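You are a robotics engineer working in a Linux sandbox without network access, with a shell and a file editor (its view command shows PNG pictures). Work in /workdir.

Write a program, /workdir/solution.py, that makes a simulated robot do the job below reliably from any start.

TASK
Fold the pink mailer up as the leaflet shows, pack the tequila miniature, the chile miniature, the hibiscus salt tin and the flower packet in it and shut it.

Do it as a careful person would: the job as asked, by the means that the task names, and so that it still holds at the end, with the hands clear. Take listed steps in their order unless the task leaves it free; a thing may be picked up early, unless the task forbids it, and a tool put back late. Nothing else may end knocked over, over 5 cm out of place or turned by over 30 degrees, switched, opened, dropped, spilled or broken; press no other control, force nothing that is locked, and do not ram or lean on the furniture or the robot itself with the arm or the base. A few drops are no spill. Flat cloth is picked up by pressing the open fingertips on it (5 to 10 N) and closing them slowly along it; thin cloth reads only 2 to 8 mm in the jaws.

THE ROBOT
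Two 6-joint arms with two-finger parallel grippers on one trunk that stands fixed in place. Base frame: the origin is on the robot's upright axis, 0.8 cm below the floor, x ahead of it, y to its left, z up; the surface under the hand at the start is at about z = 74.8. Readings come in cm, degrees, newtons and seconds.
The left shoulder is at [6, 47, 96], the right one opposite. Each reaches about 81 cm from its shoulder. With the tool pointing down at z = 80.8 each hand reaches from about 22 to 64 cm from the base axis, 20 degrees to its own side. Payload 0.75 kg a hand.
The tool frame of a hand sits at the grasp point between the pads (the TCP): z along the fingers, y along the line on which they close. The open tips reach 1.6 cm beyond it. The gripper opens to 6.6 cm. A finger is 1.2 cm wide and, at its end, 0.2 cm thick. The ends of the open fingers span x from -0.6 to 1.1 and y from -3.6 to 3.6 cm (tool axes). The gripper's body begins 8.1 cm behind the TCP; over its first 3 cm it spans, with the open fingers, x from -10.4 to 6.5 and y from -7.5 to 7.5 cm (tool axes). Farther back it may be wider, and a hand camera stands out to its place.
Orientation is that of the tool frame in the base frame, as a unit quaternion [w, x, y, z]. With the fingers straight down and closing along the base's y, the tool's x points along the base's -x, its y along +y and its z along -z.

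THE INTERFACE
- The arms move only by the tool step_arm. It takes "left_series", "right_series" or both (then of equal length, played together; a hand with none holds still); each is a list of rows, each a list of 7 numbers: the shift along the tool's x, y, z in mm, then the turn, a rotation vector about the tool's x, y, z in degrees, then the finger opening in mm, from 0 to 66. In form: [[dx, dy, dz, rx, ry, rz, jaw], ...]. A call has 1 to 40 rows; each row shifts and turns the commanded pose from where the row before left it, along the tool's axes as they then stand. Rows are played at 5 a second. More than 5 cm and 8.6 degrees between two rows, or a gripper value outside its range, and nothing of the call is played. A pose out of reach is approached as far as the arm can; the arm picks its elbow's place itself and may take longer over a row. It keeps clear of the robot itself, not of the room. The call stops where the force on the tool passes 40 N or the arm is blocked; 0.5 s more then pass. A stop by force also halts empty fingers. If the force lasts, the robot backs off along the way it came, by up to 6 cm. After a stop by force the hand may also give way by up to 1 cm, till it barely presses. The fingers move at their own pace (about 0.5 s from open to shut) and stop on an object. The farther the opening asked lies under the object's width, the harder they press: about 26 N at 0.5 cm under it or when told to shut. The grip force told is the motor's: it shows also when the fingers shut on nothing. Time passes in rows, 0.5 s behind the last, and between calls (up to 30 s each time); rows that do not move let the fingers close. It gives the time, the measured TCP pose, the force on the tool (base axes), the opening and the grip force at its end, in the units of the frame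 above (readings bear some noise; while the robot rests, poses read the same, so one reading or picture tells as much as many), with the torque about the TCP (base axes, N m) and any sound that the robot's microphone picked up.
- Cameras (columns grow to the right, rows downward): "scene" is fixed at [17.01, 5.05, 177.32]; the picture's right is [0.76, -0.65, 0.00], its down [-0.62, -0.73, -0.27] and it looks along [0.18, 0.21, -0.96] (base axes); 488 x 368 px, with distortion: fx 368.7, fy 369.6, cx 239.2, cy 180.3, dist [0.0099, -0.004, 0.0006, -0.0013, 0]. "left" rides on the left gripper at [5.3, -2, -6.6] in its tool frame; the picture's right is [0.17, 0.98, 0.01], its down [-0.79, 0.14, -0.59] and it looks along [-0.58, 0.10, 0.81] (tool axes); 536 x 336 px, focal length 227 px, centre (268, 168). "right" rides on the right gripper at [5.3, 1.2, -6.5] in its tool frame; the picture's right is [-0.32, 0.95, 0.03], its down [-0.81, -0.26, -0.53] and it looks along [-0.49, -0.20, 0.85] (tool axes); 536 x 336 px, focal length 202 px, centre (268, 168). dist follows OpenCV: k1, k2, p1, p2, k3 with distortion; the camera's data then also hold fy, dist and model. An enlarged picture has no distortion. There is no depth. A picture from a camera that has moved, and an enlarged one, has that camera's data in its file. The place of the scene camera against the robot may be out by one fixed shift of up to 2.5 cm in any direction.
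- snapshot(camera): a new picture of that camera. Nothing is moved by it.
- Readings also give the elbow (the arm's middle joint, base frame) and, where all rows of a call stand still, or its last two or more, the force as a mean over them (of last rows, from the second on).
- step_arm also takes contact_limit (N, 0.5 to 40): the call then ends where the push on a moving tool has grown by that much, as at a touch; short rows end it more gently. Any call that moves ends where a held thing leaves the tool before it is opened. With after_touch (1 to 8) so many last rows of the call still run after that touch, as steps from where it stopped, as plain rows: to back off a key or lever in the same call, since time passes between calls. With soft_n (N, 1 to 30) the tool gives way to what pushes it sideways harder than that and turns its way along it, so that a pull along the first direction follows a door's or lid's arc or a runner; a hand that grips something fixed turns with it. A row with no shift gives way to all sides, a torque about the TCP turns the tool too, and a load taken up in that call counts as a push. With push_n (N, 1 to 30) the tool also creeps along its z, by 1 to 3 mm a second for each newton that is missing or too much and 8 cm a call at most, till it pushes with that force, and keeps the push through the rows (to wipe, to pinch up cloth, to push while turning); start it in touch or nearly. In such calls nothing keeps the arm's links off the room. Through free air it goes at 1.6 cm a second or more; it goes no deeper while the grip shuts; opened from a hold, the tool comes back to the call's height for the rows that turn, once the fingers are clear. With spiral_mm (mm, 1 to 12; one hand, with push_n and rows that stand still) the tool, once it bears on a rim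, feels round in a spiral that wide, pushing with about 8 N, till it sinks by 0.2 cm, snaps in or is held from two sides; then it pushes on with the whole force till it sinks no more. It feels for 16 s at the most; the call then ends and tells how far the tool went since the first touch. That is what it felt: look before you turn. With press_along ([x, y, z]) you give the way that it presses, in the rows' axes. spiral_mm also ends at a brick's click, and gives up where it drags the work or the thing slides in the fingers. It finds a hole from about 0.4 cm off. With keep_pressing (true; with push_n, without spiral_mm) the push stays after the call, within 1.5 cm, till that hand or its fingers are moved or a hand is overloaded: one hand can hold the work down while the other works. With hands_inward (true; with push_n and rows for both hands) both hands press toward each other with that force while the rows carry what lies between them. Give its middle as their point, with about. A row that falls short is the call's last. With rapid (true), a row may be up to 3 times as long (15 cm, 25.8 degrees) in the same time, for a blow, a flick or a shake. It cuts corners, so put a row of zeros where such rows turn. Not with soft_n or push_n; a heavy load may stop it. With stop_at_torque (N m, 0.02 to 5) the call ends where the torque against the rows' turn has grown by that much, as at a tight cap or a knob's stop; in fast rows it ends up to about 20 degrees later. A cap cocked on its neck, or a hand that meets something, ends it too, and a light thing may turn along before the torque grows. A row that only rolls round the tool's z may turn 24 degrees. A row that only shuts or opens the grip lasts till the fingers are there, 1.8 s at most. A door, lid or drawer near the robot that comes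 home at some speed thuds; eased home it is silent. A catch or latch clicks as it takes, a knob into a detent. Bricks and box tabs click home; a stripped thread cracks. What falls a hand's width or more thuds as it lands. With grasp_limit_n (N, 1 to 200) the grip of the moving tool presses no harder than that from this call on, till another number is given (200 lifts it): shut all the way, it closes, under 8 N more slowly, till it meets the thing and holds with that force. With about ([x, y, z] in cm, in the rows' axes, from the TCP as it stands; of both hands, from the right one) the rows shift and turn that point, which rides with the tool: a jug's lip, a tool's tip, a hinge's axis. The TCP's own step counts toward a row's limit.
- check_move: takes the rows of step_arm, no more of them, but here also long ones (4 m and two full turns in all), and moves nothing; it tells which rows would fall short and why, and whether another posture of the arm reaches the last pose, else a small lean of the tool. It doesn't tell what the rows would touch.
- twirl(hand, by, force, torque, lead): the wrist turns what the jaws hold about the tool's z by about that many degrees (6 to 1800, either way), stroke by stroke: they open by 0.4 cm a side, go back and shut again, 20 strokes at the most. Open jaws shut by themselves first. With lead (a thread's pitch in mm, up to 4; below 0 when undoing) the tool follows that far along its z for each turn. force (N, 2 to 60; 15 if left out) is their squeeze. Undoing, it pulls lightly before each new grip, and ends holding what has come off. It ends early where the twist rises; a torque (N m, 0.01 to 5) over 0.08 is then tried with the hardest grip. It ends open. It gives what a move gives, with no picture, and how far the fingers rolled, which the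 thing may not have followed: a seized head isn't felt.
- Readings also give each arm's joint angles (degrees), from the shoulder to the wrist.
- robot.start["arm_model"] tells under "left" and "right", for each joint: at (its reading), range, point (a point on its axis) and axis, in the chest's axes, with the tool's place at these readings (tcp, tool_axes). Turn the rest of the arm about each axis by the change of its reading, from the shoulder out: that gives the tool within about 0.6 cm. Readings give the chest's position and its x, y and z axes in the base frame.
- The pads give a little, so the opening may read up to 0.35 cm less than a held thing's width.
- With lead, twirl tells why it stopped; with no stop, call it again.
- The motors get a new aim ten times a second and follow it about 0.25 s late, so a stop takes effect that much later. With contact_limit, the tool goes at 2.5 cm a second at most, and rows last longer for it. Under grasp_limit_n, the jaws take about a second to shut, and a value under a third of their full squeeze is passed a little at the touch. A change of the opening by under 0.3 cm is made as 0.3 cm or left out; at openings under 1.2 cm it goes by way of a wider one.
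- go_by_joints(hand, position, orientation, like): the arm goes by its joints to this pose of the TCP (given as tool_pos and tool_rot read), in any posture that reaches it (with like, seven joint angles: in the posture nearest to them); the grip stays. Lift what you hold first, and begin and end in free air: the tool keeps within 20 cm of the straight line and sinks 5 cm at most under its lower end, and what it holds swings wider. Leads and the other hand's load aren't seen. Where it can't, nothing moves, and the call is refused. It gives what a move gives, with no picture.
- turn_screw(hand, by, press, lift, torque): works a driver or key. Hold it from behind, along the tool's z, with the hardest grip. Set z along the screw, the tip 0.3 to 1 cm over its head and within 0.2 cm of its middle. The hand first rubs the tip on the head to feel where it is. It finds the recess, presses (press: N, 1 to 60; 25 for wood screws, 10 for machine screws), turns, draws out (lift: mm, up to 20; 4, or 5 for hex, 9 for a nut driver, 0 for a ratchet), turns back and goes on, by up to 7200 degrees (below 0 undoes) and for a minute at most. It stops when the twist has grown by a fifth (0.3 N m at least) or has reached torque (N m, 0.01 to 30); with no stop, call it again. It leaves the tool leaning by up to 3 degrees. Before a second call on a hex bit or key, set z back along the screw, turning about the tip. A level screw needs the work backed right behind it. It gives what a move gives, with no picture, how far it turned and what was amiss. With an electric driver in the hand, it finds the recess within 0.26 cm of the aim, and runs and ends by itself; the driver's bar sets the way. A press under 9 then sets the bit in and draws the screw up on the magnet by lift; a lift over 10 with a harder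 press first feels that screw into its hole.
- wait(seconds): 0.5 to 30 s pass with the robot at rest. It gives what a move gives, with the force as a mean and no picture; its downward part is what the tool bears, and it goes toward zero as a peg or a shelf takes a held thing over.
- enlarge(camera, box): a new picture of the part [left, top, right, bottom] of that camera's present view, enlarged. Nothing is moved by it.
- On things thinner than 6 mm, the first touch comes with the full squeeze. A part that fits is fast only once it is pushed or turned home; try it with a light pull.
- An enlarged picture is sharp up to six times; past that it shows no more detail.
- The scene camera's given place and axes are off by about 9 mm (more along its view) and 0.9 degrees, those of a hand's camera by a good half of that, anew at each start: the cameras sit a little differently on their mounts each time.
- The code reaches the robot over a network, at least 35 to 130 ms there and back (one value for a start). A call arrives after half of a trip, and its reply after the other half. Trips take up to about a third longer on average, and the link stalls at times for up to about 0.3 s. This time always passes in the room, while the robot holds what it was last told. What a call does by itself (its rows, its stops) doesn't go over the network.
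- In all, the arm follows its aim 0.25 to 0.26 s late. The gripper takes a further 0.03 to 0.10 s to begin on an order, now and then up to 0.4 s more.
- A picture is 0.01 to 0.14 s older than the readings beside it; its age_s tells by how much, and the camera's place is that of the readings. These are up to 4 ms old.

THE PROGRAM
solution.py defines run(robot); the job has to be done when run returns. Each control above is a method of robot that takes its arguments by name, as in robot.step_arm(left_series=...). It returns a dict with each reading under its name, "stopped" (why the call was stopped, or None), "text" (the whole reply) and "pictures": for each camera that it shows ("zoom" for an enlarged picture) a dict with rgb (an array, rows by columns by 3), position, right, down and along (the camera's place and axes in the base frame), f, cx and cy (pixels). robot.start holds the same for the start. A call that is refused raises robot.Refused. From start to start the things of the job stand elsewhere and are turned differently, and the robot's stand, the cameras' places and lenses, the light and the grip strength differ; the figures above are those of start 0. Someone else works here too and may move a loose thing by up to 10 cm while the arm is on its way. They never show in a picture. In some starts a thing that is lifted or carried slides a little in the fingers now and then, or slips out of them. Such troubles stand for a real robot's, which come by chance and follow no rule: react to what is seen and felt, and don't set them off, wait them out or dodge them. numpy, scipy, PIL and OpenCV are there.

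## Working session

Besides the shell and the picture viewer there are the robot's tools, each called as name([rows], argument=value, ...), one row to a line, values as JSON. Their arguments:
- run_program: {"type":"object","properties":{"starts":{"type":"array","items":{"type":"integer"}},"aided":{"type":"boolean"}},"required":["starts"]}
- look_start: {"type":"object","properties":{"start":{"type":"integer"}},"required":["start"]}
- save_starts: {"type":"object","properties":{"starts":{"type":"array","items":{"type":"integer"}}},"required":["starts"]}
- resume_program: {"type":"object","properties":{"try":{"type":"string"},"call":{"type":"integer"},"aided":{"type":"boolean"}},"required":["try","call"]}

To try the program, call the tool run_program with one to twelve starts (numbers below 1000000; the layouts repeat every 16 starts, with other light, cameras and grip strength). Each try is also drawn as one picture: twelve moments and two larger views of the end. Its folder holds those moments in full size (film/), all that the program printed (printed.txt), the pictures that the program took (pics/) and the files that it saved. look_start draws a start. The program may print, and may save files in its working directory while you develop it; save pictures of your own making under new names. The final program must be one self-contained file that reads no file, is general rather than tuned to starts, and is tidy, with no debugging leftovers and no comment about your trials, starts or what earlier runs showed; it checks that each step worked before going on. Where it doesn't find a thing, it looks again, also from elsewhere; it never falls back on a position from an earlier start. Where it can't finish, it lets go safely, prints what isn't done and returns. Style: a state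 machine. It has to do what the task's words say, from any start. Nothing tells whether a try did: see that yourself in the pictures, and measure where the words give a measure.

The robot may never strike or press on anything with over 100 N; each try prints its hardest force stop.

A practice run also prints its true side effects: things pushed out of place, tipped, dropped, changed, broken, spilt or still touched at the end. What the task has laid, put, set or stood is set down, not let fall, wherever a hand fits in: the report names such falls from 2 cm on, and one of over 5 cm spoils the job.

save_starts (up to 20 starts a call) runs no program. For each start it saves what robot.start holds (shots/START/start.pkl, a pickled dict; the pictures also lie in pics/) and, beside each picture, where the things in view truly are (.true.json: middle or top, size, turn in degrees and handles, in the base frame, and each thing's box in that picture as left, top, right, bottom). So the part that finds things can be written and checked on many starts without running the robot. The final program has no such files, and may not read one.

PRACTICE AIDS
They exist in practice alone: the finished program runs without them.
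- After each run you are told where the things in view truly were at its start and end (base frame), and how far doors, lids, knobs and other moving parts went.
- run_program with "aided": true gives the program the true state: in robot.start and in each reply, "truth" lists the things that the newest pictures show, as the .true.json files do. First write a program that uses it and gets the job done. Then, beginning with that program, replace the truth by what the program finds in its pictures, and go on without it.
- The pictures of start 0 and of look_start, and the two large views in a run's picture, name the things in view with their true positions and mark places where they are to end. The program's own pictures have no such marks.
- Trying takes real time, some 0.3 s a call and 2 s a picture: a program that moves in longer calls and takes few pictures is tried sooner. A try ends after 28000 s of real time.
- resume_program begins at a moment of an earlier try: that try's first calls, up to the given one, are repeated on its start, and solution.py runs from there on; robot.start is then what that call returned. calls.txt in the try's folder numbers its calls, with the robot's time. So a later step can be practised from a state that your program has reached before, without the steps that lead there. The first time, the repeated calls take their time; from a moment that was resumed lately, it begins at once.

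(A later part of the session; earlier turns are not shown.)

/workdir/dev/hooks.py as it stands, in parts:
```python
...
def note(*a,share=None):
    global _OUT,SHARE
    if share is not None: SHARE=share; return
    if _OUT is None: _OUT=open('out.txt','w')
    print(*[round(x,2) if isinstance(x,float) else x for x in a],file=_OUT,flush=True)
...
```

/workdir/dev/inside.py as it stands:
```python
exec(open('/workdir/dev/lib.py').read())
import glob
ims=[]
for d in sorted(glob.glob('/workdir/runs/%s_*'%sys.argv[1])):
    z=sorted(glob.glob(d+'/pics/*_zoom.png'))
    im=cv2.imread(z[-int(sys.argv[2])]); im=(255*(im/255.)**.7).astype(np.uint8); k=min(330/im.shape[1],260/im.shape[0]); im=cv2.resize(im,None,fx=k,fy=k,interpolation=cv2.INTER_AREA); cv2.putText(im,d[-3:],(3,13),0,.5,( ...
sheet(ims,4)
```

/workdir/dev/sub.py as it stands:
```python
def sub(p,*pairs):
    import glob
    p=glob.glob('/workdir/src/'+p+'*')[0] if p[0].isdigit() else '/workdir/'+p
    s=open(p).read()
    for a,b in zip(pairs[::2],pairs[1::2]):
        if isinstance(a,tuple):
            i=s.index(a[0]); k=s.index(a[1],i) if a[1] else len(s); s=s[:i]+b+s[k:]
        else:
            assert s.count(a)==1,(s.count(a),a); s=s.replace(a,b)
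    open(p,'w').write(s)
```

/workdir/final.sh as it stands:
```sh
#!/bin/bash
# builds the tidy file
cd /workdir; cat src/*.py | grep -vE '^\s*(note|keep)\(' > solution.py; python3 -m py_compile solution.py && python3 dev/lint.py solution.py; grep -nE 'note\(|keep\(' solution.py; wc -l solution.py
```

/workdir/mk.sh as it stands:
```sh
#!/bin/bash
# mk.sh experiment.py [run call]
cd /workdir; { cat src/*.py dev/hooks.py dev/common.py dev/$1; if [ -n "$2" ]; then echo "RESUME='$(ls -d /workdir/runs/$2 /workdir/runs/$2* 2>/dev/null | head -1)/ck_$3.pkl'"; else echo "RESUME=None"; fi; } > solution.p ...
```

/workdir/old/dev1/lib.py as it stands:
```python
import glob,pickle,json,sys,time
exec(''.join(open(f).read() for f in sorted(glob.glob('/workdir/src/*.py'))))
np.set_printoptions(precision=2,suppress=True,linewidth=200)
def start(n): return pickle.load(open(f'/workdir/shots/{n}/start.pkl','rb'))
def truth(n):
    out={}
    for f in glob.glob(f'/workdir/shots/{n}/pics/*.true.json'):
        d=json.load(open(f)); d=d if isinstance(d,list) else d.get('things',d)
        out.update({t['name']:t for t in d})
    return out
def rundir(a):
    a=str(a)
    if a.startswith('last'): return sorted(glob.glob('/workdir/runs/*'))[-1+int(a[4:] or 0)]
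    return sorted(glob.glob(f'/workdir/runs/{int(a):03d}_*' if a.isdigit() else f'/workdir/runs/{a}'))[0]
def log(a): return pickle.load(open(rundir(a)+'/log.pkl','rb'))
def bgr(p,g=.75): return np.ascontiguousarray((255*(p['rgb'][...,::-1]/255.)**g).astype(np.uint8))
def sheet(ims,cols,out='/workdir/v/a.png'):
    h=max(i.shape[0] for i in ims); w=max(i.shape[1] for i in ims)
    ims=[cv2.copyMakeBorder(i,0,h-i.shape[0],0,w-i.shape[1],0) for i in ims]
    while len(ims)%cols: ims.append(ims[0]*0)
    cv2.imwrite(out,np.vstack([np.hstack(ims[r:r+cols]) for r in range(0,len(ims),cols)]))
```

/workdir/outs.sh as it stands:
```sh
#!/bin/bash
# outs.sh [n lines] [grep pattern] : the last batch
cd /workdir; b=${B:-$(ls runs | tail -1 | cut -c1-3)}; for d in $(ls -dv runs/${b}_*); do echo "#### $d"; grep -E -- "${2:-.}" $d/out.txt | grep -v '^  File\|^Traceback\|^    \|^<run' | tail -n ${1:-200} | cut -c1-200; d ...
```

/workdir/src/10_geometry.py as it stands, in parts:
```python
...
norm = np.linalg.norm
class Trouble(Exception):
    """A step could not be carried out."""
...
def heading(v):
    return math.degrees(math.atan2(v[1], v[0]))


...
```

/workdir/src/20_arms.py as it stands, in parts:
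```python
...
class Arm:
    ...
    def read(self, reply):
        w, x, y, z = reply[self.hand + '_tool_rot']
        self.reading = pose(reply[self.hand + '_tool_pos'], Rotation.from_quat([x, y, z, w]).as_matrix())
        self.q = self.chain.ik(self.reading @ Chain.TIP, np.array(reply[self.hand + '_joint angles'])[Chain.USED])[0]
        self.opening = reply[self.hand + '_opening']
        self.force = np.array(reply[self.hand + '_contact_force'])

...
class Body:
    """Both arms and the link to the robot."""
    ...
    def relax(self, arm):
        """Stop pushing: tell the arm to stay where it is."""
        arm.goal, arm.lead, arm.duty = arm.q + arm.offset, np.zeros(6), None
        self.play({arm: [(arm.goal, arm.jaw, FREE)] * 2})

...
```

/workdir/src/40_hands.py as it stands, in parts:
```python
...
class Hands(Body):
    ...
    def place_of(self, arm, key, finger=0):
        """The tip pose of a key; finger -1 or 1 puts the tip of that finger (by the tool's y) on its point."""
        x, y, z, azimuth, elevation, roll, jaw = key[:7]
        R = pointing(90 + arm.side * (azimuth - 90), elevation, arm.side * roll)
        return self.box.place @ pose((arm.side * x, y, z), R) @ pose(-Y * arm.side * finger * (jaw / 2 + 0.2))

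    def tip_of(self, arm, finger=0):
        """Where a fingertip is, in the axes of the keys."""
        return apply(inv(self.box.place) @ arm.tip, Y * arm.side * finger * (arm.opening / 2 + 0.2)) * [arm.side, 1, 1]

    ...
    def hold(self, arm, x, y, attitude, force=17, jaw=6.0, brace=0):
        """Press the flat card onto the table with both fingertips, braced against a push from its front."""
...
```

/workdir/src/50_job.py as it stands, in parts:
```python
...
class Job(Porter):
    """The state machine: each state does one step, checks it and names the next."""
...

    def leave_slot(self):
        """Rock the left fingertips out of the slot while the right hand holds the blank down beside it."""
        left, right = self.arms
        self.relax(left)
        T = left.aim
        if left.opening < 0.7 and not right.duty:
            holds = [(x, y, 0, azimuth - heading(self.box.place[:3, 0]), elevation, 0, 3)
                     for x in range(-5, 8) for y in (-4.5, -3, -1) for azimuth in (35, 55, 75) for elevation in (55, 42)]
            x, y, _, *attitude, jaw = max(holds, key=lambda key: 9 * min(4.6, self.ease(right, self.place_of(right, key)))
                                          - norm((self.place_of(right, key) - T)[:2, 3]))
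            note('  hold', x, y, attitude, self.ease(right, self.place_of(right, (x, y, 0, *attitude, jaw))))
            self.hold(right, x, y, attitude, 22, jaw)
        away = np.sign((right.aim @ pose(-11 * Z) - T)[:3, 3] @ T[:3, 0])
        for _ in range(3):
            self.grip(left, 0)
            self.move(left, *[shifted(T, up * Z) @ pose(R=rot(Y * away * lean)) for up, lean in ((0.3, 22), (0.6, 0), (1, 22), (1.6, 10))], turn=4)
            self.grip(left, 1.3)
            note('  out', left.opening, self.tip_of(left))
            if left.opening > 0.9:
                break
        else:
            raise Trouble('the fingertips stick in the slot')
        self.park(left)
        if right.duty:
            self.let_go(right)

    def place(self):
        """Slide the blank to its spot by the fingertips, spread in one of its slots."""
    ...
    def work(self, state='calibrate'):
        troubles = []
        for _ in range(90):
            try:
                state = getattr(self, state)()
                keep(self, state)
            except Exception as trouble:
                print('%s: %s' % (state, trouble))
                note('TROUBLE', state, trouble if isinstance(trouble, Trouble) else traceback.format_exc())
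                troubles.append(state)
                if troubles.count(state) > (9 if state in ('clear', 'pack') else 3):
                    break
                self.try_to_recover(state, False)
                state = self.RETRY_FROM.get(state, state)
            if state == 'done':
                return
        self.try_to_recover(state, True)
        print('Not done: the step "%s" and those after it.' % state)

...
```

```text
truly, parts that move: pink mailer right front ear turns from 90 (shut) to 0 (open) degrees: -0 at the start, -17.6 to 154.5 on the way, 89.5 at the end; pink mailer right wall top turns from 90 (shut) to 0 (open) degrees: 0 at the start, 0 to 98.9 on the way, 92.7 at the end; pink mailer right inner wall turns from 90 (shut) to 0 (open) degrees: 0 at the start, -1.5 to 100.5 on the way, 86.6 at the end; pink mailer right outer wall turns from 90 (shut) to 0 (open) degrees: -0 at the start, -0 to 90.5 on the way, 89.6 at the end; pink mailer right back ear turns from 90 (shut) to 0 (open) degrees: 0 at the start, -16.4 to 144.6 on the way, 89.5 at the end; pink mailer front wall turns from 90 (shut) to 0 (open) degrees: 0 at the start, 0 to 144.1 on the way, 89.2 at the end; pink mailer back wall turns from 90 (shut) to 0 (open) degrees: -0 at the start, -0 to 143.4 on the way, 91.2 at the end; pink mailer left inner wall turns from 90 (shut) to 0 (open) degrees: 0 at the start, 0 to 109.1 on the way, 91.3 at the end

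start 281: the program ran to its end; ended at 1098 s after 631 calls; force stops 0; side effects: none; picture: runs/105_start281/film.png
truly, at the start (base frame, cm): pink mailer middle [31.8, 16.8, 74.4], turned -39.0 degrees; tequila miniature middle [22.1, 50.1, 75.2], turned 34.0 degrees; pink mailer inside top [32.1, 17.1, 74.5], turned -39.0 degrees; chile miniature middle [27.6, -9.7, 75.2], turned -47.0 degrees; hibiscus salt tin middle [40.2, 48.9, 75.1], turned 177.0 degrees; flower packet middle [42.7, -13.9, 75.2], turned -4.0 degrees; pink mailer front wall middle [26.2, 9.8, 74.4], turned to 0.0 degrees (shut 90.0, open 0.0); pink mailer right front ear middle [35.7, 2.3, 74.4], turned to -0.0 degrees (shut 90.0, open 0.0); pink mailer right outer wall middle [41.9, 8.7, 74.4], turned to -0.0 degrees (shut 90.0, open 0.0); pink mailer right wall top middle [44.5, 6.6, 74.4], turned to 0.0 degrees (shut 90.0, open 0.0); pink mailer left front ear middle [16.8, 17.5, 74.4], turned to -0.0 degrees (shut 90.0, open 0.0); pink mailer right inner wall middle [47.1, 4.5, 74.4], turned to 0.0 degrees (shut 90.0, open 0.0); pink mailer back wall middle [37.4, 23.7, 74.4], turned to -0.0 degrees (shut 90.0, open 0.0); pink mailer left outer wall middle [21.8, 24.8, 74.4], turned to -0.0 degrees (shut 90.0, open 0.0); pink mailer right back ear middle [46.8, 16.0, 74.4], turned to 0.0 degrees (shut 90.0, open 0.0); pink mailer left lid wing middle [34.5, 37.5, 74.4], turned to 0.0 degrees (shut 90.0, open 0.0)
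truly, at the end (base frame, cm): pink mailer middle [35.5, 7.9, 74.4], turned -93.0 degrees; pink mailer left wall top middle [36.1, 17.4, 80.5], turned to 84.9 degrees (shut 90.0, open 0.0); pink mailer right wall top middle [35.0, -1.6, 80.5], turned to 91.2 degrees (shut 90.0, open 0.0); vodka bottle middle [44.0, -48.4, 92.4], turned -101.0 degrees; pink mailer left outer wall middle [36.1, 17.7, 77.4], turned to 89.6 degrees (shut 90.0, open 0.0); pink mailer left front ear middle [32.7, 17.6, 77.3], turned to 89.5 degrees (shut 90.0, open 0.0); pink mailer left lid wing middle [36.0, 16.6, 78.0], turned to 89.0 degrees (shut 90.0, open 0.0); pink mailer left inner wall middle [36.0, 17.0, 77.5], turned to 94.4 degrees (shut 90.0, open 0.0); pink mailer right front ear middle [31.7, -1.4, 77.3], turned to 89.5 degrees (shut 90.0, open 0.0); pink mailer right outer wall middle [35.0, -2.0, 77.4], turned to 89.6 degrees (shut 90.0, open 0.0); pink mailer right lid wing middle [35.1, -0.8, 78.0], turned to 89.0 degrees (shut 90.0, open 0.0); pink mailer right inner wall middle [35.0, -1.2, 77.5], turned to 88.1 degrees (shut 90.0, open 0.0); dry vermouth bottle middle [58.1, -50.0, 112.9], turned -136.0 degrees; pink mailer lid middle [35.6, 7.9, 80.2], turned to 91.1 degrees (shut 90.0, open 0.0)
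truly, parts that move: pink mailer front wall turns from 90 (shut) to 0 (open) degrees: 0 at the start, 0 to 143.1 on the way, 89.1 at the end; pink mailer right front ear turns from 90 (shut) to 0 (open) degrees: -0 at the start, -14.2 to 155.5 on the way, 89.5 at the end; pink mailer right outer wall turns from 90 (shut) to 0 (open) degrees: -0 at the start, -0 to 90.5 on the way, 89.6 at the end; pink mailer right wall top turns from 90 (shut) to 0 (open) degrees: 0 at the start, -0.1 to 98.6 on the way, 91.2 at the end; pink mailer left front ear turns from 90 (shut) to 0 (open) degrees: -0 at the start, -14.2 to 149 on the way, 89.5 at the end; pink mailer right inner wall turns from 90 (shut) to 0 (open) degrees: 0 at the start, 0 to 109.6 on the way, 88.1 at the end; pink mailer back wall turns from 90 (shut) to 0 (open) degrees: -0 at the start, -0 to 143.4 on the way, 91.2 at the end; pink mailer left outer wall turns from 90 (shut) to 0 (open) degrees: -0 at the start, -0 to 90.4 on the way, 89.6 at the end
pack: the tequila miniature is not where it was

start 282: the program ran to its end; ended at 1061 s after 585 calls; force stops 0; side effects: none; picture: runs/105_start282/film.png
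truly, at the start (base frame, cm): pink mailer middle [30.3, 8.0, 74.7], turned -76.0 degrees; tequila miniature middle [53.4, 36.9, 75.3], turned 51.0 degrees; pink mailer inside top [30.7, 8.1, 74.8], turned -76.0 degrees; chile miniature middle [51.8, -7.4, 75.3], turned -161.0 degrees; hibiscus salt tin middle [52.5, -20.4, 75.4], turned 7.0 degrees; flower packet middle [41.9, 55.5, 75.4], turned -126.0 degrees; pink mailer right wall top middle [34.2, -7.8, 74.7], turned to 0.0 degrees (shut 90.0, open 0.0); pink mailer right outer wall middle [33.4, -4.5, 74.7], turned to -0.0 degrees (shut 90.0, open 0.0); pink mailer right inner wall middle [35.0, -11.0, 74.7], turned to 0.0 degrees (shut 90.0, open 0.0); pink mailer right back ear middle [41.8, -1.6, 74.7], turned to 0.0 degrees (shut 90.0, open 0.0); pink mailer right front ear middle [24.7, -5.9, 74.7], turned to -0.0 degrees (shut 90.0, open 0.0); pink mailer back wall middle [39.0, 10.2, 74.7], turned to -0.0 degrees (shut 90.0, open 0.0); pink mailer right lid wing middle [50.2, 1.7, 74.7], turned to 0.0 degrees (shut 90.0, open 0.0); pink mailer front wall middle [21.6, 5.9, 74.7], turned to 0.0 degrees (shut 90.0, open 0.0); pink mailer left back ear middle [35.9, 21.9, 74.7], turned to 0.0 degrees (shut 90.0, open 0.0); pink mailer left wall top middle [26.4, 23.8, 74.7], turned to 0.0 degrees (shut 90.0, open 0.0)
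truly, at the end (base frame, cm): pink mailer middle [38.1, 6.2, 74.7], turned -100.0 degrees; vodka bottle middle [37.6, -50.7, 92.3], turned -128.0 degrees; pink mailer right wall top middle [36.5, -3.2, 80.8], turned to 80.6 degrees (shut 90.0, open 0.0); pink mailer left wall top middle [39.7, 15.6, 80.8], turned to 80.7 degrees (shut 90.0, open 0.0); pink mailer right outer wall middle [36.4, -3.5, 77.7], turned to 89.6 degrees (shut 90.0, open 0.0); pink mailer right lid wing middle [36.6, -2.4, 78.3], turned to 89.0 degrees (shut 90.0, open 0.0); pink mailer right inner wall middle [36.5, -2.8, 77.9], turned to 98.7 degrees (shut 90.0, open 0.0); pink mailer left outer wall middle [39.8, 15.9, 77.7], turned to 89.6 degrees (shut 90.0, open 0.0); pink mailer left inner wall middle [39.7, 15.2, 77.9], turned to 98.6 degrees (shut 90.0, open 0.0); pink mailer lid middle [38.1, 6.2, 80.5], turned to 91.1 degrees (shut 90.0, open 0.0); dry vermouth bottle middle [55.6, -54.4, 113.0], turned -114.0 degrees; pink mailer front wall middle [32.3, 7.2, 77.7], turned to 89.2 degrees (shut 90.0, open 0.0); pink mailer tuck flap middle [32.6, 7.2, 77.6], turned to 88.5 degrees (shut 90.0, open 0.0)
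truly, parts that move: pink mailer right wall top turns from 90 (shut) to 0 (open) degrees: 0 at the start, 0 to 98.6 on the way, 80.6 at the end; pink mailer right outer wall turns from 90 (shut) to 0 (open) degrees: -0 at the start, -0 to 90.4 on the way, 89.6 at the end; pink mailer right inner wall turns from 90 (shut) to 0 (open) degrees: 0 at the start, -1.4 to 109.3 on the way, 98.7 at the end; pink mailer right back ear turns from 90 (shut) to 0 (open) degrees: 0 at the start, -11.8 to 139.8 on the way, 89.5 at the end; pink mailer right front ear turns from 90 (shut) to 0 (open) degrees: -0 at the start, -11.8 to 149.7 on the way, 89.5 at the end; pink mailer back wall turns from 90 (shut) to 0 (open) degrees: -0 at the start, -0.1 to 141.6 on the way, 91.2 at the end; pink mailer right lid wing turns from 90 (shut) to 0 (open) degrees: 0 at the start, -0.9 to 89 on the way, 89 at the end; pink mailer front wall turns from 90 (shut) to 0 (open) degrees: 0 at the start, 0 to 141.9 on the way, 89.2 at the end

start 283: the program ran to its end; ended at 1090 s after 621 calls; force stops 0; side effects: none; picture: runs/105_start283/film.png
truly, at the start (base frame, cm): pink mailer middle [30.4, 18.6, 74.7], turned -87.0 degrees; tequila miniature middle [25.1, -8.3, 75.5], turned -39.0 degrees; pink mailer inside top [30.8, 18.6, 74.9], turned -87.0 degrees; chile miniature middle [52.3, 38.9, 75.5], turned -131.0 degrees; hibiscus salt tin middle [29.4, 48.6, 75.4], turned 3.0 degrees; flower packet middle [42.2, -1.4, 75.5], turned -102.0 degrees; pink mailer right wall top middle [31.2, 2.3, 74.7], turned to 0.0 degrees (shut 90.0, open 0.0); pink mailer right inner wall middle [31.3, -1.0, 74.7], turned to 0.0 degrees (shut 90.0, open 0.0);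 pink mailer right outer wall middle [31.0, 5.7, 74.7], turned to -0.0 degrees (shut 90.0, open 0.0); pink mailer right front ear middle [22.2, 6.1, 74.7], turned to -0.0 degrees (shut 90.0, open 0.0); pink mailer right back ear middle [39.8, 6.9, 74.7], turned to 0.0 degrees (shut 90.0, open 0.0); pink mailer front wall middle [21.5, 18.2, 74.7], turned to 0.0 degrees (shut 90.0, open 0.0); pink mailer back wall middle [39.4, 19.0, 74.7], turned to -0.0 degrees (shut 90.0, open 0.0); pink mailer right lid wing middle [48.8, 8.5, 74.7], turned to 0.0 degrees (shut 90.0, open 0.0); pink mailer left inner wall middle [29.5, 38.2, 74.7], turned to 0.0 degrees (shut 90.0, open 0.0); pink mailer left wall top middle [29.7, 34.8, 74.7], turned to 0.0 degrees (shut 90.0, open 0.0)
truly, at the end (base frame, cm): pink mailer middle [37.5, 5.9, 74.7], turned -95.0 degrees; pink mailer right wall top middle [36.7, -3.6, 80.8], turned to 89.3 degrees (shut 90.0, open 0.0); pink mailer left wall top middle [38.4, 15.4, 80.8], turned to 85.8 degrees (shut 90.0, open 0.0); pink mailer right outer wall middle [36.6, -3.9, 77.8], turned to 89.5 degrees (shut 90.0, open 0.0); pink mailer left outer wall middle [38.4, 15.7, 77.8], turned to 89.6 degrees (shut 90.0, open 0.0); pink mailer right lid wing middle [36.8, -2.8, 78.3], turned to 89.0 degrees (shut 90.0, open 0.0); pink mailer right inner wall middle [36.7, -3.2, 77.8], turned to 90.0 degrees (shut 90.0, open 0.0); pink mailer left inner wall middle [38.4, 15.0, 77.9], turned to 93.5 degrees (shut 90.0, open 0.0); vodka bottle middle [46.3, -51.3, 93.0], turned -53.0 degrees; pink mailer lid middle [37.6, 5.9, 80.6], turned to 91.1 degrees (shut 90.0, open 0.0); pink mailer front wall middle [31.6, 6.4, 77.7], turned to 89.2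 degrees (shut 90.0, open 0.0); pink mailer tuck flap middle [31.9, 6.4, 77.6], turned to 88.5 degrees (shut 90.0, open 0.0)
truly, parts that move: pink mailer right wall top turns from 90 (shut) to 0 (open) degrees: 0 at the start, 0 to 98.6 on the way, 89.3 at the end; pink mailer right inner wall turns from 90 (shut) to 0 (open) degrees: 0 at the start, 0 to 99.7 on the way, 90 at the end; pink mailer right outer wall turns from 90 (shut) to 0 (open) degrees: -0 at the start, -0 to 90.4 on the way, 89.5 at the end; pink mailer right front ear turns from 90 (shut) to 0 (open) degrees: -0 at the start, -14.8 to 151.2 on the way, 89.5 at the end; pink mailer right back ear turns from 90 (shut) to 0 (open) degrees: 0 at the start, -18.4 to 142.9 on the way, 89.5 at the end; pink mailer front wall turns from 90 (shut) to 0 (open) degrees: 0 at the start, 0 to 143.3 on the way, 89.2 at the end; pink mailer back wall turns from 90 (shut) to 0 (open) degrees: -0 at the start, -0 to 144.1 on the way, 91.2 at the end; pink mailer right lid wing turns from 90 (shut) to 0 (open) degrees: 0 at the start, -0.8 to 90.3 on the way, 89 at the end
clear: the tequila miniature is not where it was
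```

```bash
cd /workdir && python3 dev/inside.py 105 9; awk '{printf "%s:%s:%s ", $1,$2,substr($4,1,4)}' runs/105_start273/calls.txt | cut -d' ' -f95-230
```

```text
95:196.4:step 96:198.1:step 97:198.2:snap 98:201.9:step 99:206.1:step 100:206.2:enla 101:206.3:snap 102:206.4:snap 103:208.4:step 104:209.2:step 105:210.1:step 106:210.9:step 107:212.3:step 108:213.2:step 109:214.2:step 110:215.2:step 111:235.9:step 112:236.9:step 113:237.9:step 114:247.3:step 115:248.4:step 116:249.4:step 117:259.3:step 118:260.5:step 119:261.5:step 120:262.5:step 121:271.1:step 122:272.2:step 123:273.2:step 124:281.4:step 125:282.4:step 126:283.4:step 127:292.3:step 128:293.5:step 129:294.5:step 130:295.5:step 131:304.4:step 132:305.4:step 133:306.4:step 134:315.4:step 135:316.5:step 136:317.5:step 137:318.7:step 138:323.8:step 139:325.0:step 140:329.2:step 141:330.3:step 142:331.5:step 143:332.3:step 144:337.5:step 145:341.7:step 146:341.8:enla 147:342.0:snap 148:342.1:snap 149:344.4:step 150:345.2:step 151:346.1:step 152:346.9:step 153:348.3:step 154:349.8:step 155:350.8:step 156:351.6:step 157:351.7:enla 158:351.8:snap 159:351.9:snap 160:353.5:step 161:354.3:step 162:355.1:step 163:356.0:step 164:357.4:step 165:358.6:step 166:359.6:step 167:360.5:step 168:360.6:enla 169:360.7:snap 170:360.9:snap 171:362.4:step 172:363.3:step 173:364.1:step 174:365.0:step 175:366.5:step 176:367.5:step 177:368.6:step 178:369.4:step 179:369.5:enla 180:369.6:snap 181:369.7:snap 182:371.7:step 183:372.7:step 184:373.5:step 185:374.4:step 186:375.8:step 187:376.8:step 188:377.8:step 189:378.6:step 190:378.7:enla 191:378.9:snap 192:379.0:snap 193:380.5:step 194:381.4:step 195:382.2:step 196:383.0:step 197:384.4:step 198:385.7:step 199:386.7:step 200:387.5:step 201:387.6:enla 202:387.8:snap 203:387.9:snap 204:389.8:step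 205:390.6:step 206:391.4:step 207:392.3:step 208:393.7:step 209:394.9:step 210:395.9:step 211:396.8:step 212:396.9:enla 213:397.0:snap 214:397.1:snap 215:398.7:step 216:399.5:step 217:400.3:step 218:401.2:step 219:402.6:step 220:408.5:step 221:411.1:step 222:411.2:enla 223:411.3:snap 224:411.4:snap 225:413.9:step 226:414.0:enla 227:414.2:snap 228:414.3:snap 229:417.0:step 230:417.1:enla
```

View /workdir/v/a.png

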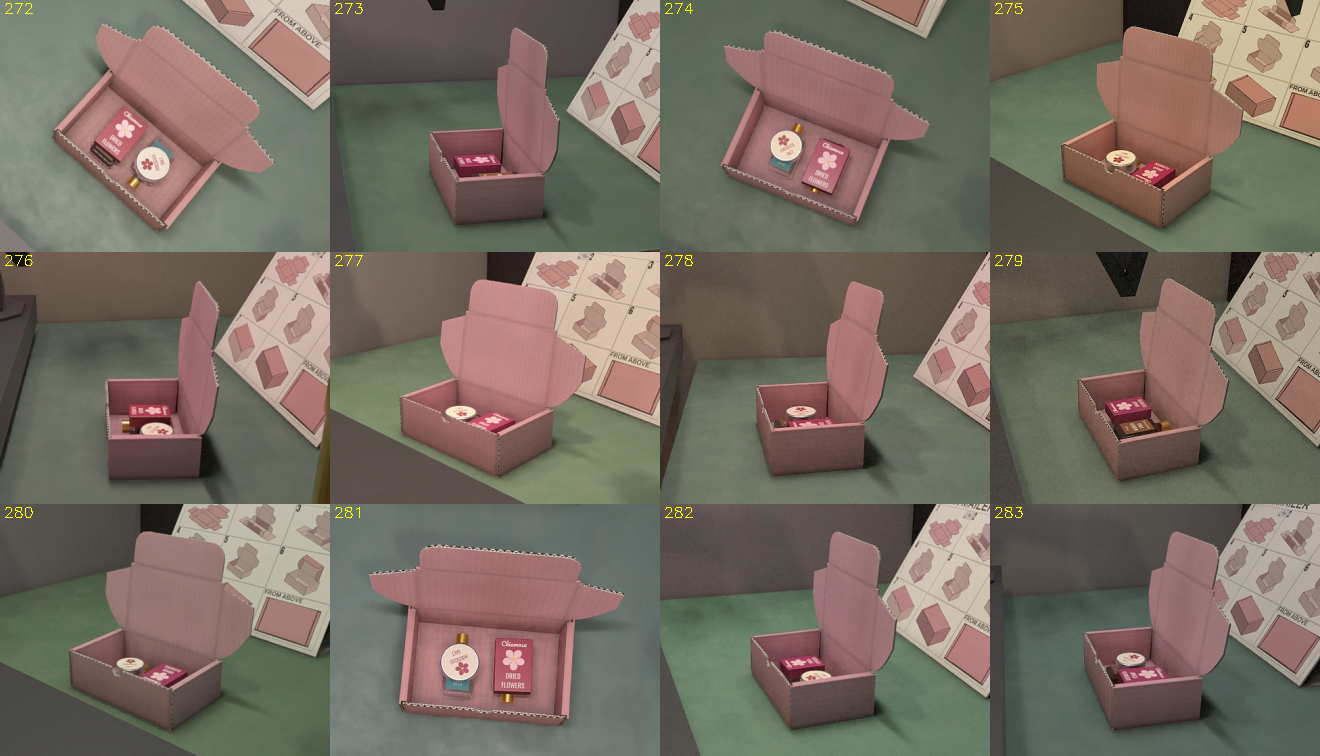

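View /workdir/runs/105_start273/film.png

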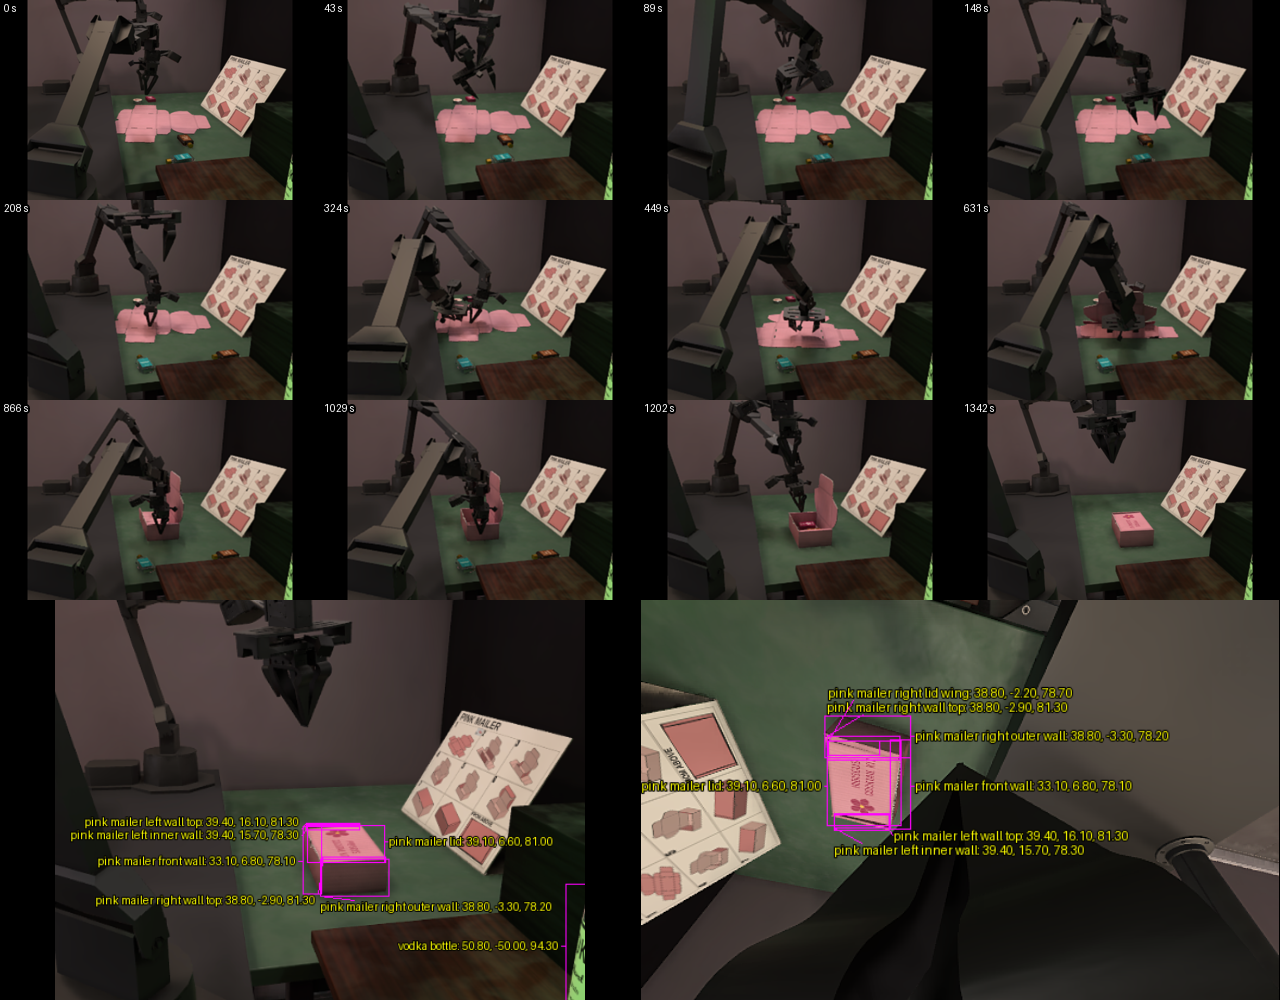

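```bash
cd /workdir && python3 - <<'E'
exec(open('/workdir/dev/sub.py').read())
sub('50',
"""        if left.opening < 0.7 and not right.duty:
            holds = [(x, y, 0, azimuth - heading(self.box.place[:3, 0]), elevation, 0, 3)
                     for x in range(-5, 8) for y in (-4.5, -3, -1) for azimuth in (35, 55, 75) for elevation in (55, 42)]
            x, y, _, *attitude, jaw = max(holds, key=lambda key: 9 * min(4.6, self.ease(right, self.place_of(right, key)))
                                          - norm((self.place_of(right, key) - T)[:2, 3]))
            note('  hold', x, y, attitude, self.ease(right, self.place_of(right, (x, y, 0, *attitude, jaw))))
            self.hold(right, x, y, attitude, 22, jaw)
""",
"""        if left.opening < 0.7 and not right.duty:
            self.hold_beside(T)
""",
"""    def leave_slot(self):
""",
"""    def hold_beside(self, T):
        \"\"\"The right hand holds the blank down near the left one, which is at T, if there is room for it.\"\"\"
        def ease(key):
            return min(4.6, self.ease(self.right, self.place_of(self.right, key)))

        holds = [(x, y, 0, azimuth - heading(self.box.place[:3, 0]), elevation, 0, 3)
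                 for x in range(-5, 8) for y in (-4.5, -3, -1) for azimuth in (35, 55, 75) for elevation in (55, 42)]
        x, y, _, *attitude, jaw = best = max(holds, key=lambda key: 9 * ease(key) - norm((self.place_of(self.right, key) - T)[:2, 3]))
        note('  hold', x, y, attitude, ease(best))
        if ease(best) > 1.5:
            self.hold(self.right, x, y, attitude, 22, jaw)

    def in_slot(self):
        \"\"\"Spread the left fingertips, after a stop once more without pressing; whether the slot keeps them together.\"\"\"
        try:
            self.grip(self.left, 1.3)
        except Trouble as trouble:
            print('spreading the fingertips: %s' % trouble)
            note('TROUBLE spreading', trouble)
            self.grip(self.left, 1.3)
        return self.left.opening < 0.7

    def leave_slot(self):
""",
"""            self.grip(left, 1.3)
            note('  tap', left.opening, self.tip_of(left))
            if left.opening < 0.7:
                break
""",
"""            if self.in_slot():
                break
            note('  tap', left.opening, self.tip_of(left))
""",
"(9 if state in ('clear', 'pack') else 3)", "(9 if state in ('clear', 'place', 'pack') else 3)")
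E
grep -h "  hold " runs/09[1-9]_*/out.txt | awk '{print $NF}' | sort -n | tr '\n' ' '
cat > dev/x43.py <<'E'
FIRST=None
STOP='front_wall'
FAKE={'in_slot':1,'haul':1}
def fake(j,what):
    if FAKE[what]:
        FAKE[what]-=1
        for a in j.arms: j.relax(a)
        raise Trouble('injected stop in '+what)
_grip=Body.grip
def grip(j,arm,jaw,**k):
    import sys
    _grip(j,arm,jaw,**k)
    if sys._getframe(1).f_code.co_name=='in_slot' and arm.opening<.7: fake(j,'in_slot')
Body.grip=grip
_haul=Job.haul
def haul(j,arm,way,**k):
    if FAKE['haul']: _haul(j,arm,way[:2],**k)
    fake(j,'haul'); _haul(j,arm,way,**k)
Job.haul=haul
def experiment(j,name):
    j.work(name)
E
./mk.sh x43.py 099_start251 121
```

```text
-0.13 -0.08 4.42 4.51 4.52 4.56 4.56 4.56 4.61 4.63 4.64 4.64 4.64 4.65 4.66 4.67 4.68 4.68 4.68 4.93 4.94 4.94 4.98 5.01 5.01 5.05 5.08 5.09 5.09 5.1 5.11 5.12 5.12 5.15 5.16 5.18 5.19 5.25 5.32 
```

resume_program(try="099_start251", call=121, aided=true)

```text
start 251: the program ran to its end; ended at 375 s after 115 calls; force stops 0; side effects: the hand isn't clear of kit box; picture: runs/106_start251/film.png
truly, at the start (base frame, cm): pink mailer middle [30.4, 18.6, 74.7], turned -87.0 degrees; tequila miniature middle [25.1, -8.3, 75.5], turned -39.0 degrees; pink mailer inside top [30.8, 18.6, 74.9], turned -87.0 degrees; chile miniature middle [52.3, 38.9, 75.5], turned -131.0 degrees; hibiscus salt tin middle [29.4, 48.6, 75.4], turned 3.0 degrees; flower packet middle [42.2, -1.4, 75.5], turned -102.0 degrees; pink mailer right wall top middle [31.2, 2.3, 74.7], turned to 0.0 degrees (shut 90.0, open 0.0); pink mailer right inner wall middle [31.3, -1.0, 74.7], turned to 0.0 degrees (shut 90.0, open 0.0); pink mailer right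 outer wall middle [31.0, 5.7, 74.7], turned to -0.0 degrees (shut 90.0, open 0.0); pink mailer right front ear middle [22.2, 6.1, 74.7], turned to -0.0 degrees (shut 90.0, open 0.0); pink mailer right back ear middle [39.8, 6.9, 74.7], turned to 0.0 degrees (shut 90.0, open 0.0); pink mailer left inner wall middle [29.5, 38.2, 74.7], turned to 0.0 degrees (shut 90.0, open 0.0); pink mailer left wall top middle [29.7, 34.8, 74.7], turned to 0.0 degrees (shut 90.0, open 0.0); pink mailer front wall middle [21.5, 18.2, 74.7], turned to 0.0 degrees (shut 90.0, open 0.0); pink mailer left outer wall middle [29.8, 31.5, 74.7], turned to -0.0 degrees (shut 90.0, open 0.0); pink mailer left back ear middle [38.7, 31.1, 74.7], turned to 0.0 degrees (shut 90.0, open 0.0)
truly, at the end (base frame, cm): pink mailer middle [35.1, 7.8, 74.7], turned -12.0 degrees; tequila miniature middle [54.6, -17.3, 75.5], turned 20.0 degrees; pink mailer inside top [35.2, 8.1, 74.9], turned -12.0 degrees; chile miniature middle [52.2, 42.1, 75.5], turned -131.0 degrees; hibiscus salt tin middle [29.4, 48.6, 75.4], turned 3.0 degrees; flower packet middle [45.6, -18.8, 75.5], turned -75.0 degrees; pink mailer tuck flap middle [40.6, 33.2, 76.5], turned to 0.8 degrees (shut 90.0, open 0.0); pink mailer front wall middle [33.2, -1.0, 74.8], turned to 0.9 degrees (shut 90.0, open 0.0); pink mailer back wall middle [37.0, 16.5, 74.7], turned to -0.0 degrees (shut 90.0, open 0.0); pink mailer right outer wall middle [47.7, 5.0, 74.7], turned to 0.4 degrees (shut 90.0, open 0.0); pink mailer lid middle [38.8, 25.1, 75.4], turned to 7.2 degrees (shut 90.0, open 0.0); pink mailer right front ear middle [45.1, -3.4, 74.8], turned to 1.2 degrees (shut 90.0, open 0.0); pink mailer right wall top middle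 [51.0, 4.3, 74.8], turned to -0.0 degrees (shut 90.0, open 0.0); pink mailer right back ear middle [48.8, 13.8, 74.8], turned to 0.8 degrees (shut 90.0, open 0.0); pink mailer left outer wall middle [22.5, 10.5, 74.7], turned to 0.3 degrees (shut 90.0, open 0.0); pink mailer right lid wing middle [49.6, 22.8, 75.5], turned to 0.1 degrees (shut 90.0, open 0.0)
truly, parts that move: pink mailer right wall top turns from 90 (shut) to 0 (open) degrees: 0 at the start, 0 to 0 on the way, -0 at the end; pink mailer right inner wall turns from 90 (shut) to 0 (open) degrees: 0 at the start, 0 to 0 on the way, -0 at the end; pink mailer right outer wall turns from 90 (shut) to 0 (open) degrees: -0 at the start, -0 to 0.6 on the way, 0.4 at the end; pink mailer right front ear turns from 90 (shut) to 0 (open) degrees: -0 at the start, -0 to 1.3 on the way, 1.2 at the end; pink mailer right back ear turns from 90 (shut) to 0 (open) degrees: 0 at the start, 0 to 0.8 on the way, 0.8 at the end; pink mailer left inner wall turns from 90 (shut) to 0 (open) degrees: 0 at the start, 0 to 0 on the way, 0 at the end; pink mailer left wall top turns from 90 (shut) to 0 (open) degrees: 0 at the start, 0 to 0.1 on the way, -0 at the end; pink mailer front wall turns from 90 (shut) to 0 (open) degrees: 0 at the start, 0 to 0.9 on the way, 0.9 at the end
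spreading the fingertips: injected stop in in_slot
place: injected stop in haul
```

```bash
cd /workdir && cp old/final_v12.py solution.py; ./outs.sh 60 | cut -c1-130
```

```text
#### runs/106_start251
slot (-9.2, 3.1, 0, 0, 90, -90, 0) (24, 1)
[126] place:  | [-0.  0. -0.] 0.81 | err +0.07 +0.07 -0.2 
TROUBLE spreading injected stop in in_slot
[136] haul:  | [-0.2 -0.   0. ] 0.79 | err +0.09 +0.02 +0.0 
TROUBLE place injected stop in haul
  hold 7 -1 [115.51618982676402, 42, 0] 0.39
  out 1.29 [-8.68  3.22  0.99]
[150] recover:  | [-0.2  0.2 -0.2] 0.83 | err +0.12 +0.02 -0.1 
[154] recover:  | [-0. -0.  0.] 0.84 | err +0.13 +0.01 -0.1 
slot (-9.2, 3.1, 0, 0, 90, -90, 0) (24, 1)
[158] place:  | [-0.  -0.   0.1] 0.81 | err +0.11 -0.01 +0.0 
  tap 1.29 [-9.39  3.21  0.09]
[169] place:  | [-0.  -0.  -0.1] 0.82 | err +0.11 +0.02 +0.1 
  tap 1.29 [-9.38  3.27  0.07]
[180] place:  | [ 0.  0. -0.] 0.82 | err +0.12 +0.02 -0.1 
[189] haul:  | [-0.1 -0.5  0.3] 0.83 | err +0.06 -0.02 -0.0 
  hauled 0.0 [-9.12  3.32 -0.19]
[193] haul:  | [-0.1 -0.2 -0.1] 0.83 | err -0.03 -0.02 -0.3 
  hauled 0.0 [-9.12  3.32 -0.16]
[197] haul:  | [-0.   0.2 -0. ] 0.82 | err -0.02 -0.06 +0.0 
  hauled 0.0 [-9.19  3.31 -0.18]
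  hold 7 -4.5 [47.033952995135834, 42, 0] 4.6
  out 1.29 [-9.24  3.43  1.42]
[213] place:  | [ 0.1 -0.  -0. ] 0.85 | err +0.04 -0.06 -0.1 
=== place at call 213, 342s, cpu 8
=== lift_lid at call 213, 342s, cpu 9
[220] lift_lid:  | [0.  0.1 0.1] 0.84 | err +0.01 -0.12 +0.0 
  land [-0.51  0.05]
  land [-0.53 -0.14]
  edge [-0.05 -0.22]
  seat [-0.05 -0.24]
  up [3.41 9.88] -0.24
[234] raise_edge: LID=8 | [ 0.  -0.2  0.3] 0.76 | err +0.02 -0.11 -0.1 
=== front_wall at call 236, 374s, cpu 11
KeyboardInterrupt: stop
06:08
```

```bash
cd /workdir && ./final.sh && mkdir -p old/v13 && cp src/* old/v13/ && cp solution.py old/final_v13.py && md5sum solution.py && diff old/final_v12.py solution.py | head -60; grep -nE 'open\(|pickle|truth|start ?[0-9]' solution.py; head -32 solution.py
```

```text
unused function run
unused global run
attribute box ravel 1362
2318 solution.py
556e0752afe978b8fd8d863b509c4c03  solution.py
1763a1764,1783
>     def hold_beside(self, T):
>         """The right hand holds the blank down near the left one, which is at T, if there is room for it."""
>         def ease(key):
>             return min(4.6, self.ease(self.right, self.place_of(self.right, key)))
> 
>         holds = [(x, y, 0, azimuth - heading(self.box.place[:3, 0]), elevation, 0, 3)
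>                  for x in range(-5, 8) for y in (-4.5, -3, -1) for azimuth in (35, 55, 75) for elevation in (55, 42)]
>         x, y, _, *attitude, jaw = best = max(holds, key=lambda key: 9 * ease(key) - norm((self.place_of(self.right, key) - T)[:2, 3]))
>         if ease(best) > 1.5:
>             self.hold(self.right, x, y, attitude, 22, jaw)
> 
>     def in_slot(self):
>         """Spread the left fingertips, after a stop once more without pressing; whether the slot keeps them together."""
>         try:
>             self.grip(self.left, 1.3)
>         except Trouble as trouble:
>             print('spreading the fingertips: %s' % trouble)
>             self.grip(self.left, 1.3)
>         return self.left.opening < 0.7
> 
1770,1774c1790
<             holds = [(x, y, 0, azimuth - heading(self.box.place[:3, 0]), elevation, 0, 3)
<                      for x in range(-5, 8) for y in (-4.5, -3, -1) for azimuth in (35, 55, 75) for elevation in (55, 42)]
<             x, y, _, *attitude, jaw = max(holds, key=lambda key: 9 * min(4.6, self.ease(right, self.place_of(right, key)))
<                                           - norm((self.place_of(right, key) - T)[:2, 3]))
<             self.hold(right, x, y, attitude, 22, jaw)
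---
>             self.hold_beside(T)
1823,1824c1839
<             self.grip(left, 1.3)
<             if left.opening < 0.7:
---
>             if self.in_slot():
2285c2300
<                 if troubles.count(state) > (9 if state in ('clear', 'pack') else 3):
---
>                 if troubles.count(state) > (9 if state in ('clear', 'place', 'pack') else 3):
"""Folds the pink mailer, packs the four items in it and shuts it.

The job is the state machine Job, at the end of this file:

    calibrate, explore, clear, place                  measure robot and room, make space, slide the blank within reach
    lift_lid, front_wall, back_wall, turn             raise the long walls
    front_ear, back_ear, raise_side, roll_side        fold a side until its tabs click; once for each side
    shift_box, pack                                   set the items down in the box
    wings, tuck, lead_in, shut                        close the lid

All moves are planned on a model of the creased card that is fitted to the cameras' pictures after each of them.
"""
import contextlib
import heapq
import itertools
import math
import re

import cv2
import numpy as np
from scipy.optimize import least_squares, linear_sum_assignment
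from scipy.spatial.transform import Rotation

# ---------------------------------------------------------------- geometry (cm, degrees)

HANDS = ('left', 'right')
X, Y, Z = np.eye(3)
DOWN = np.diag([-1.0, 1.0, -1.0])
inv = np.linalg.inv
norm = np.linalg.norm
```

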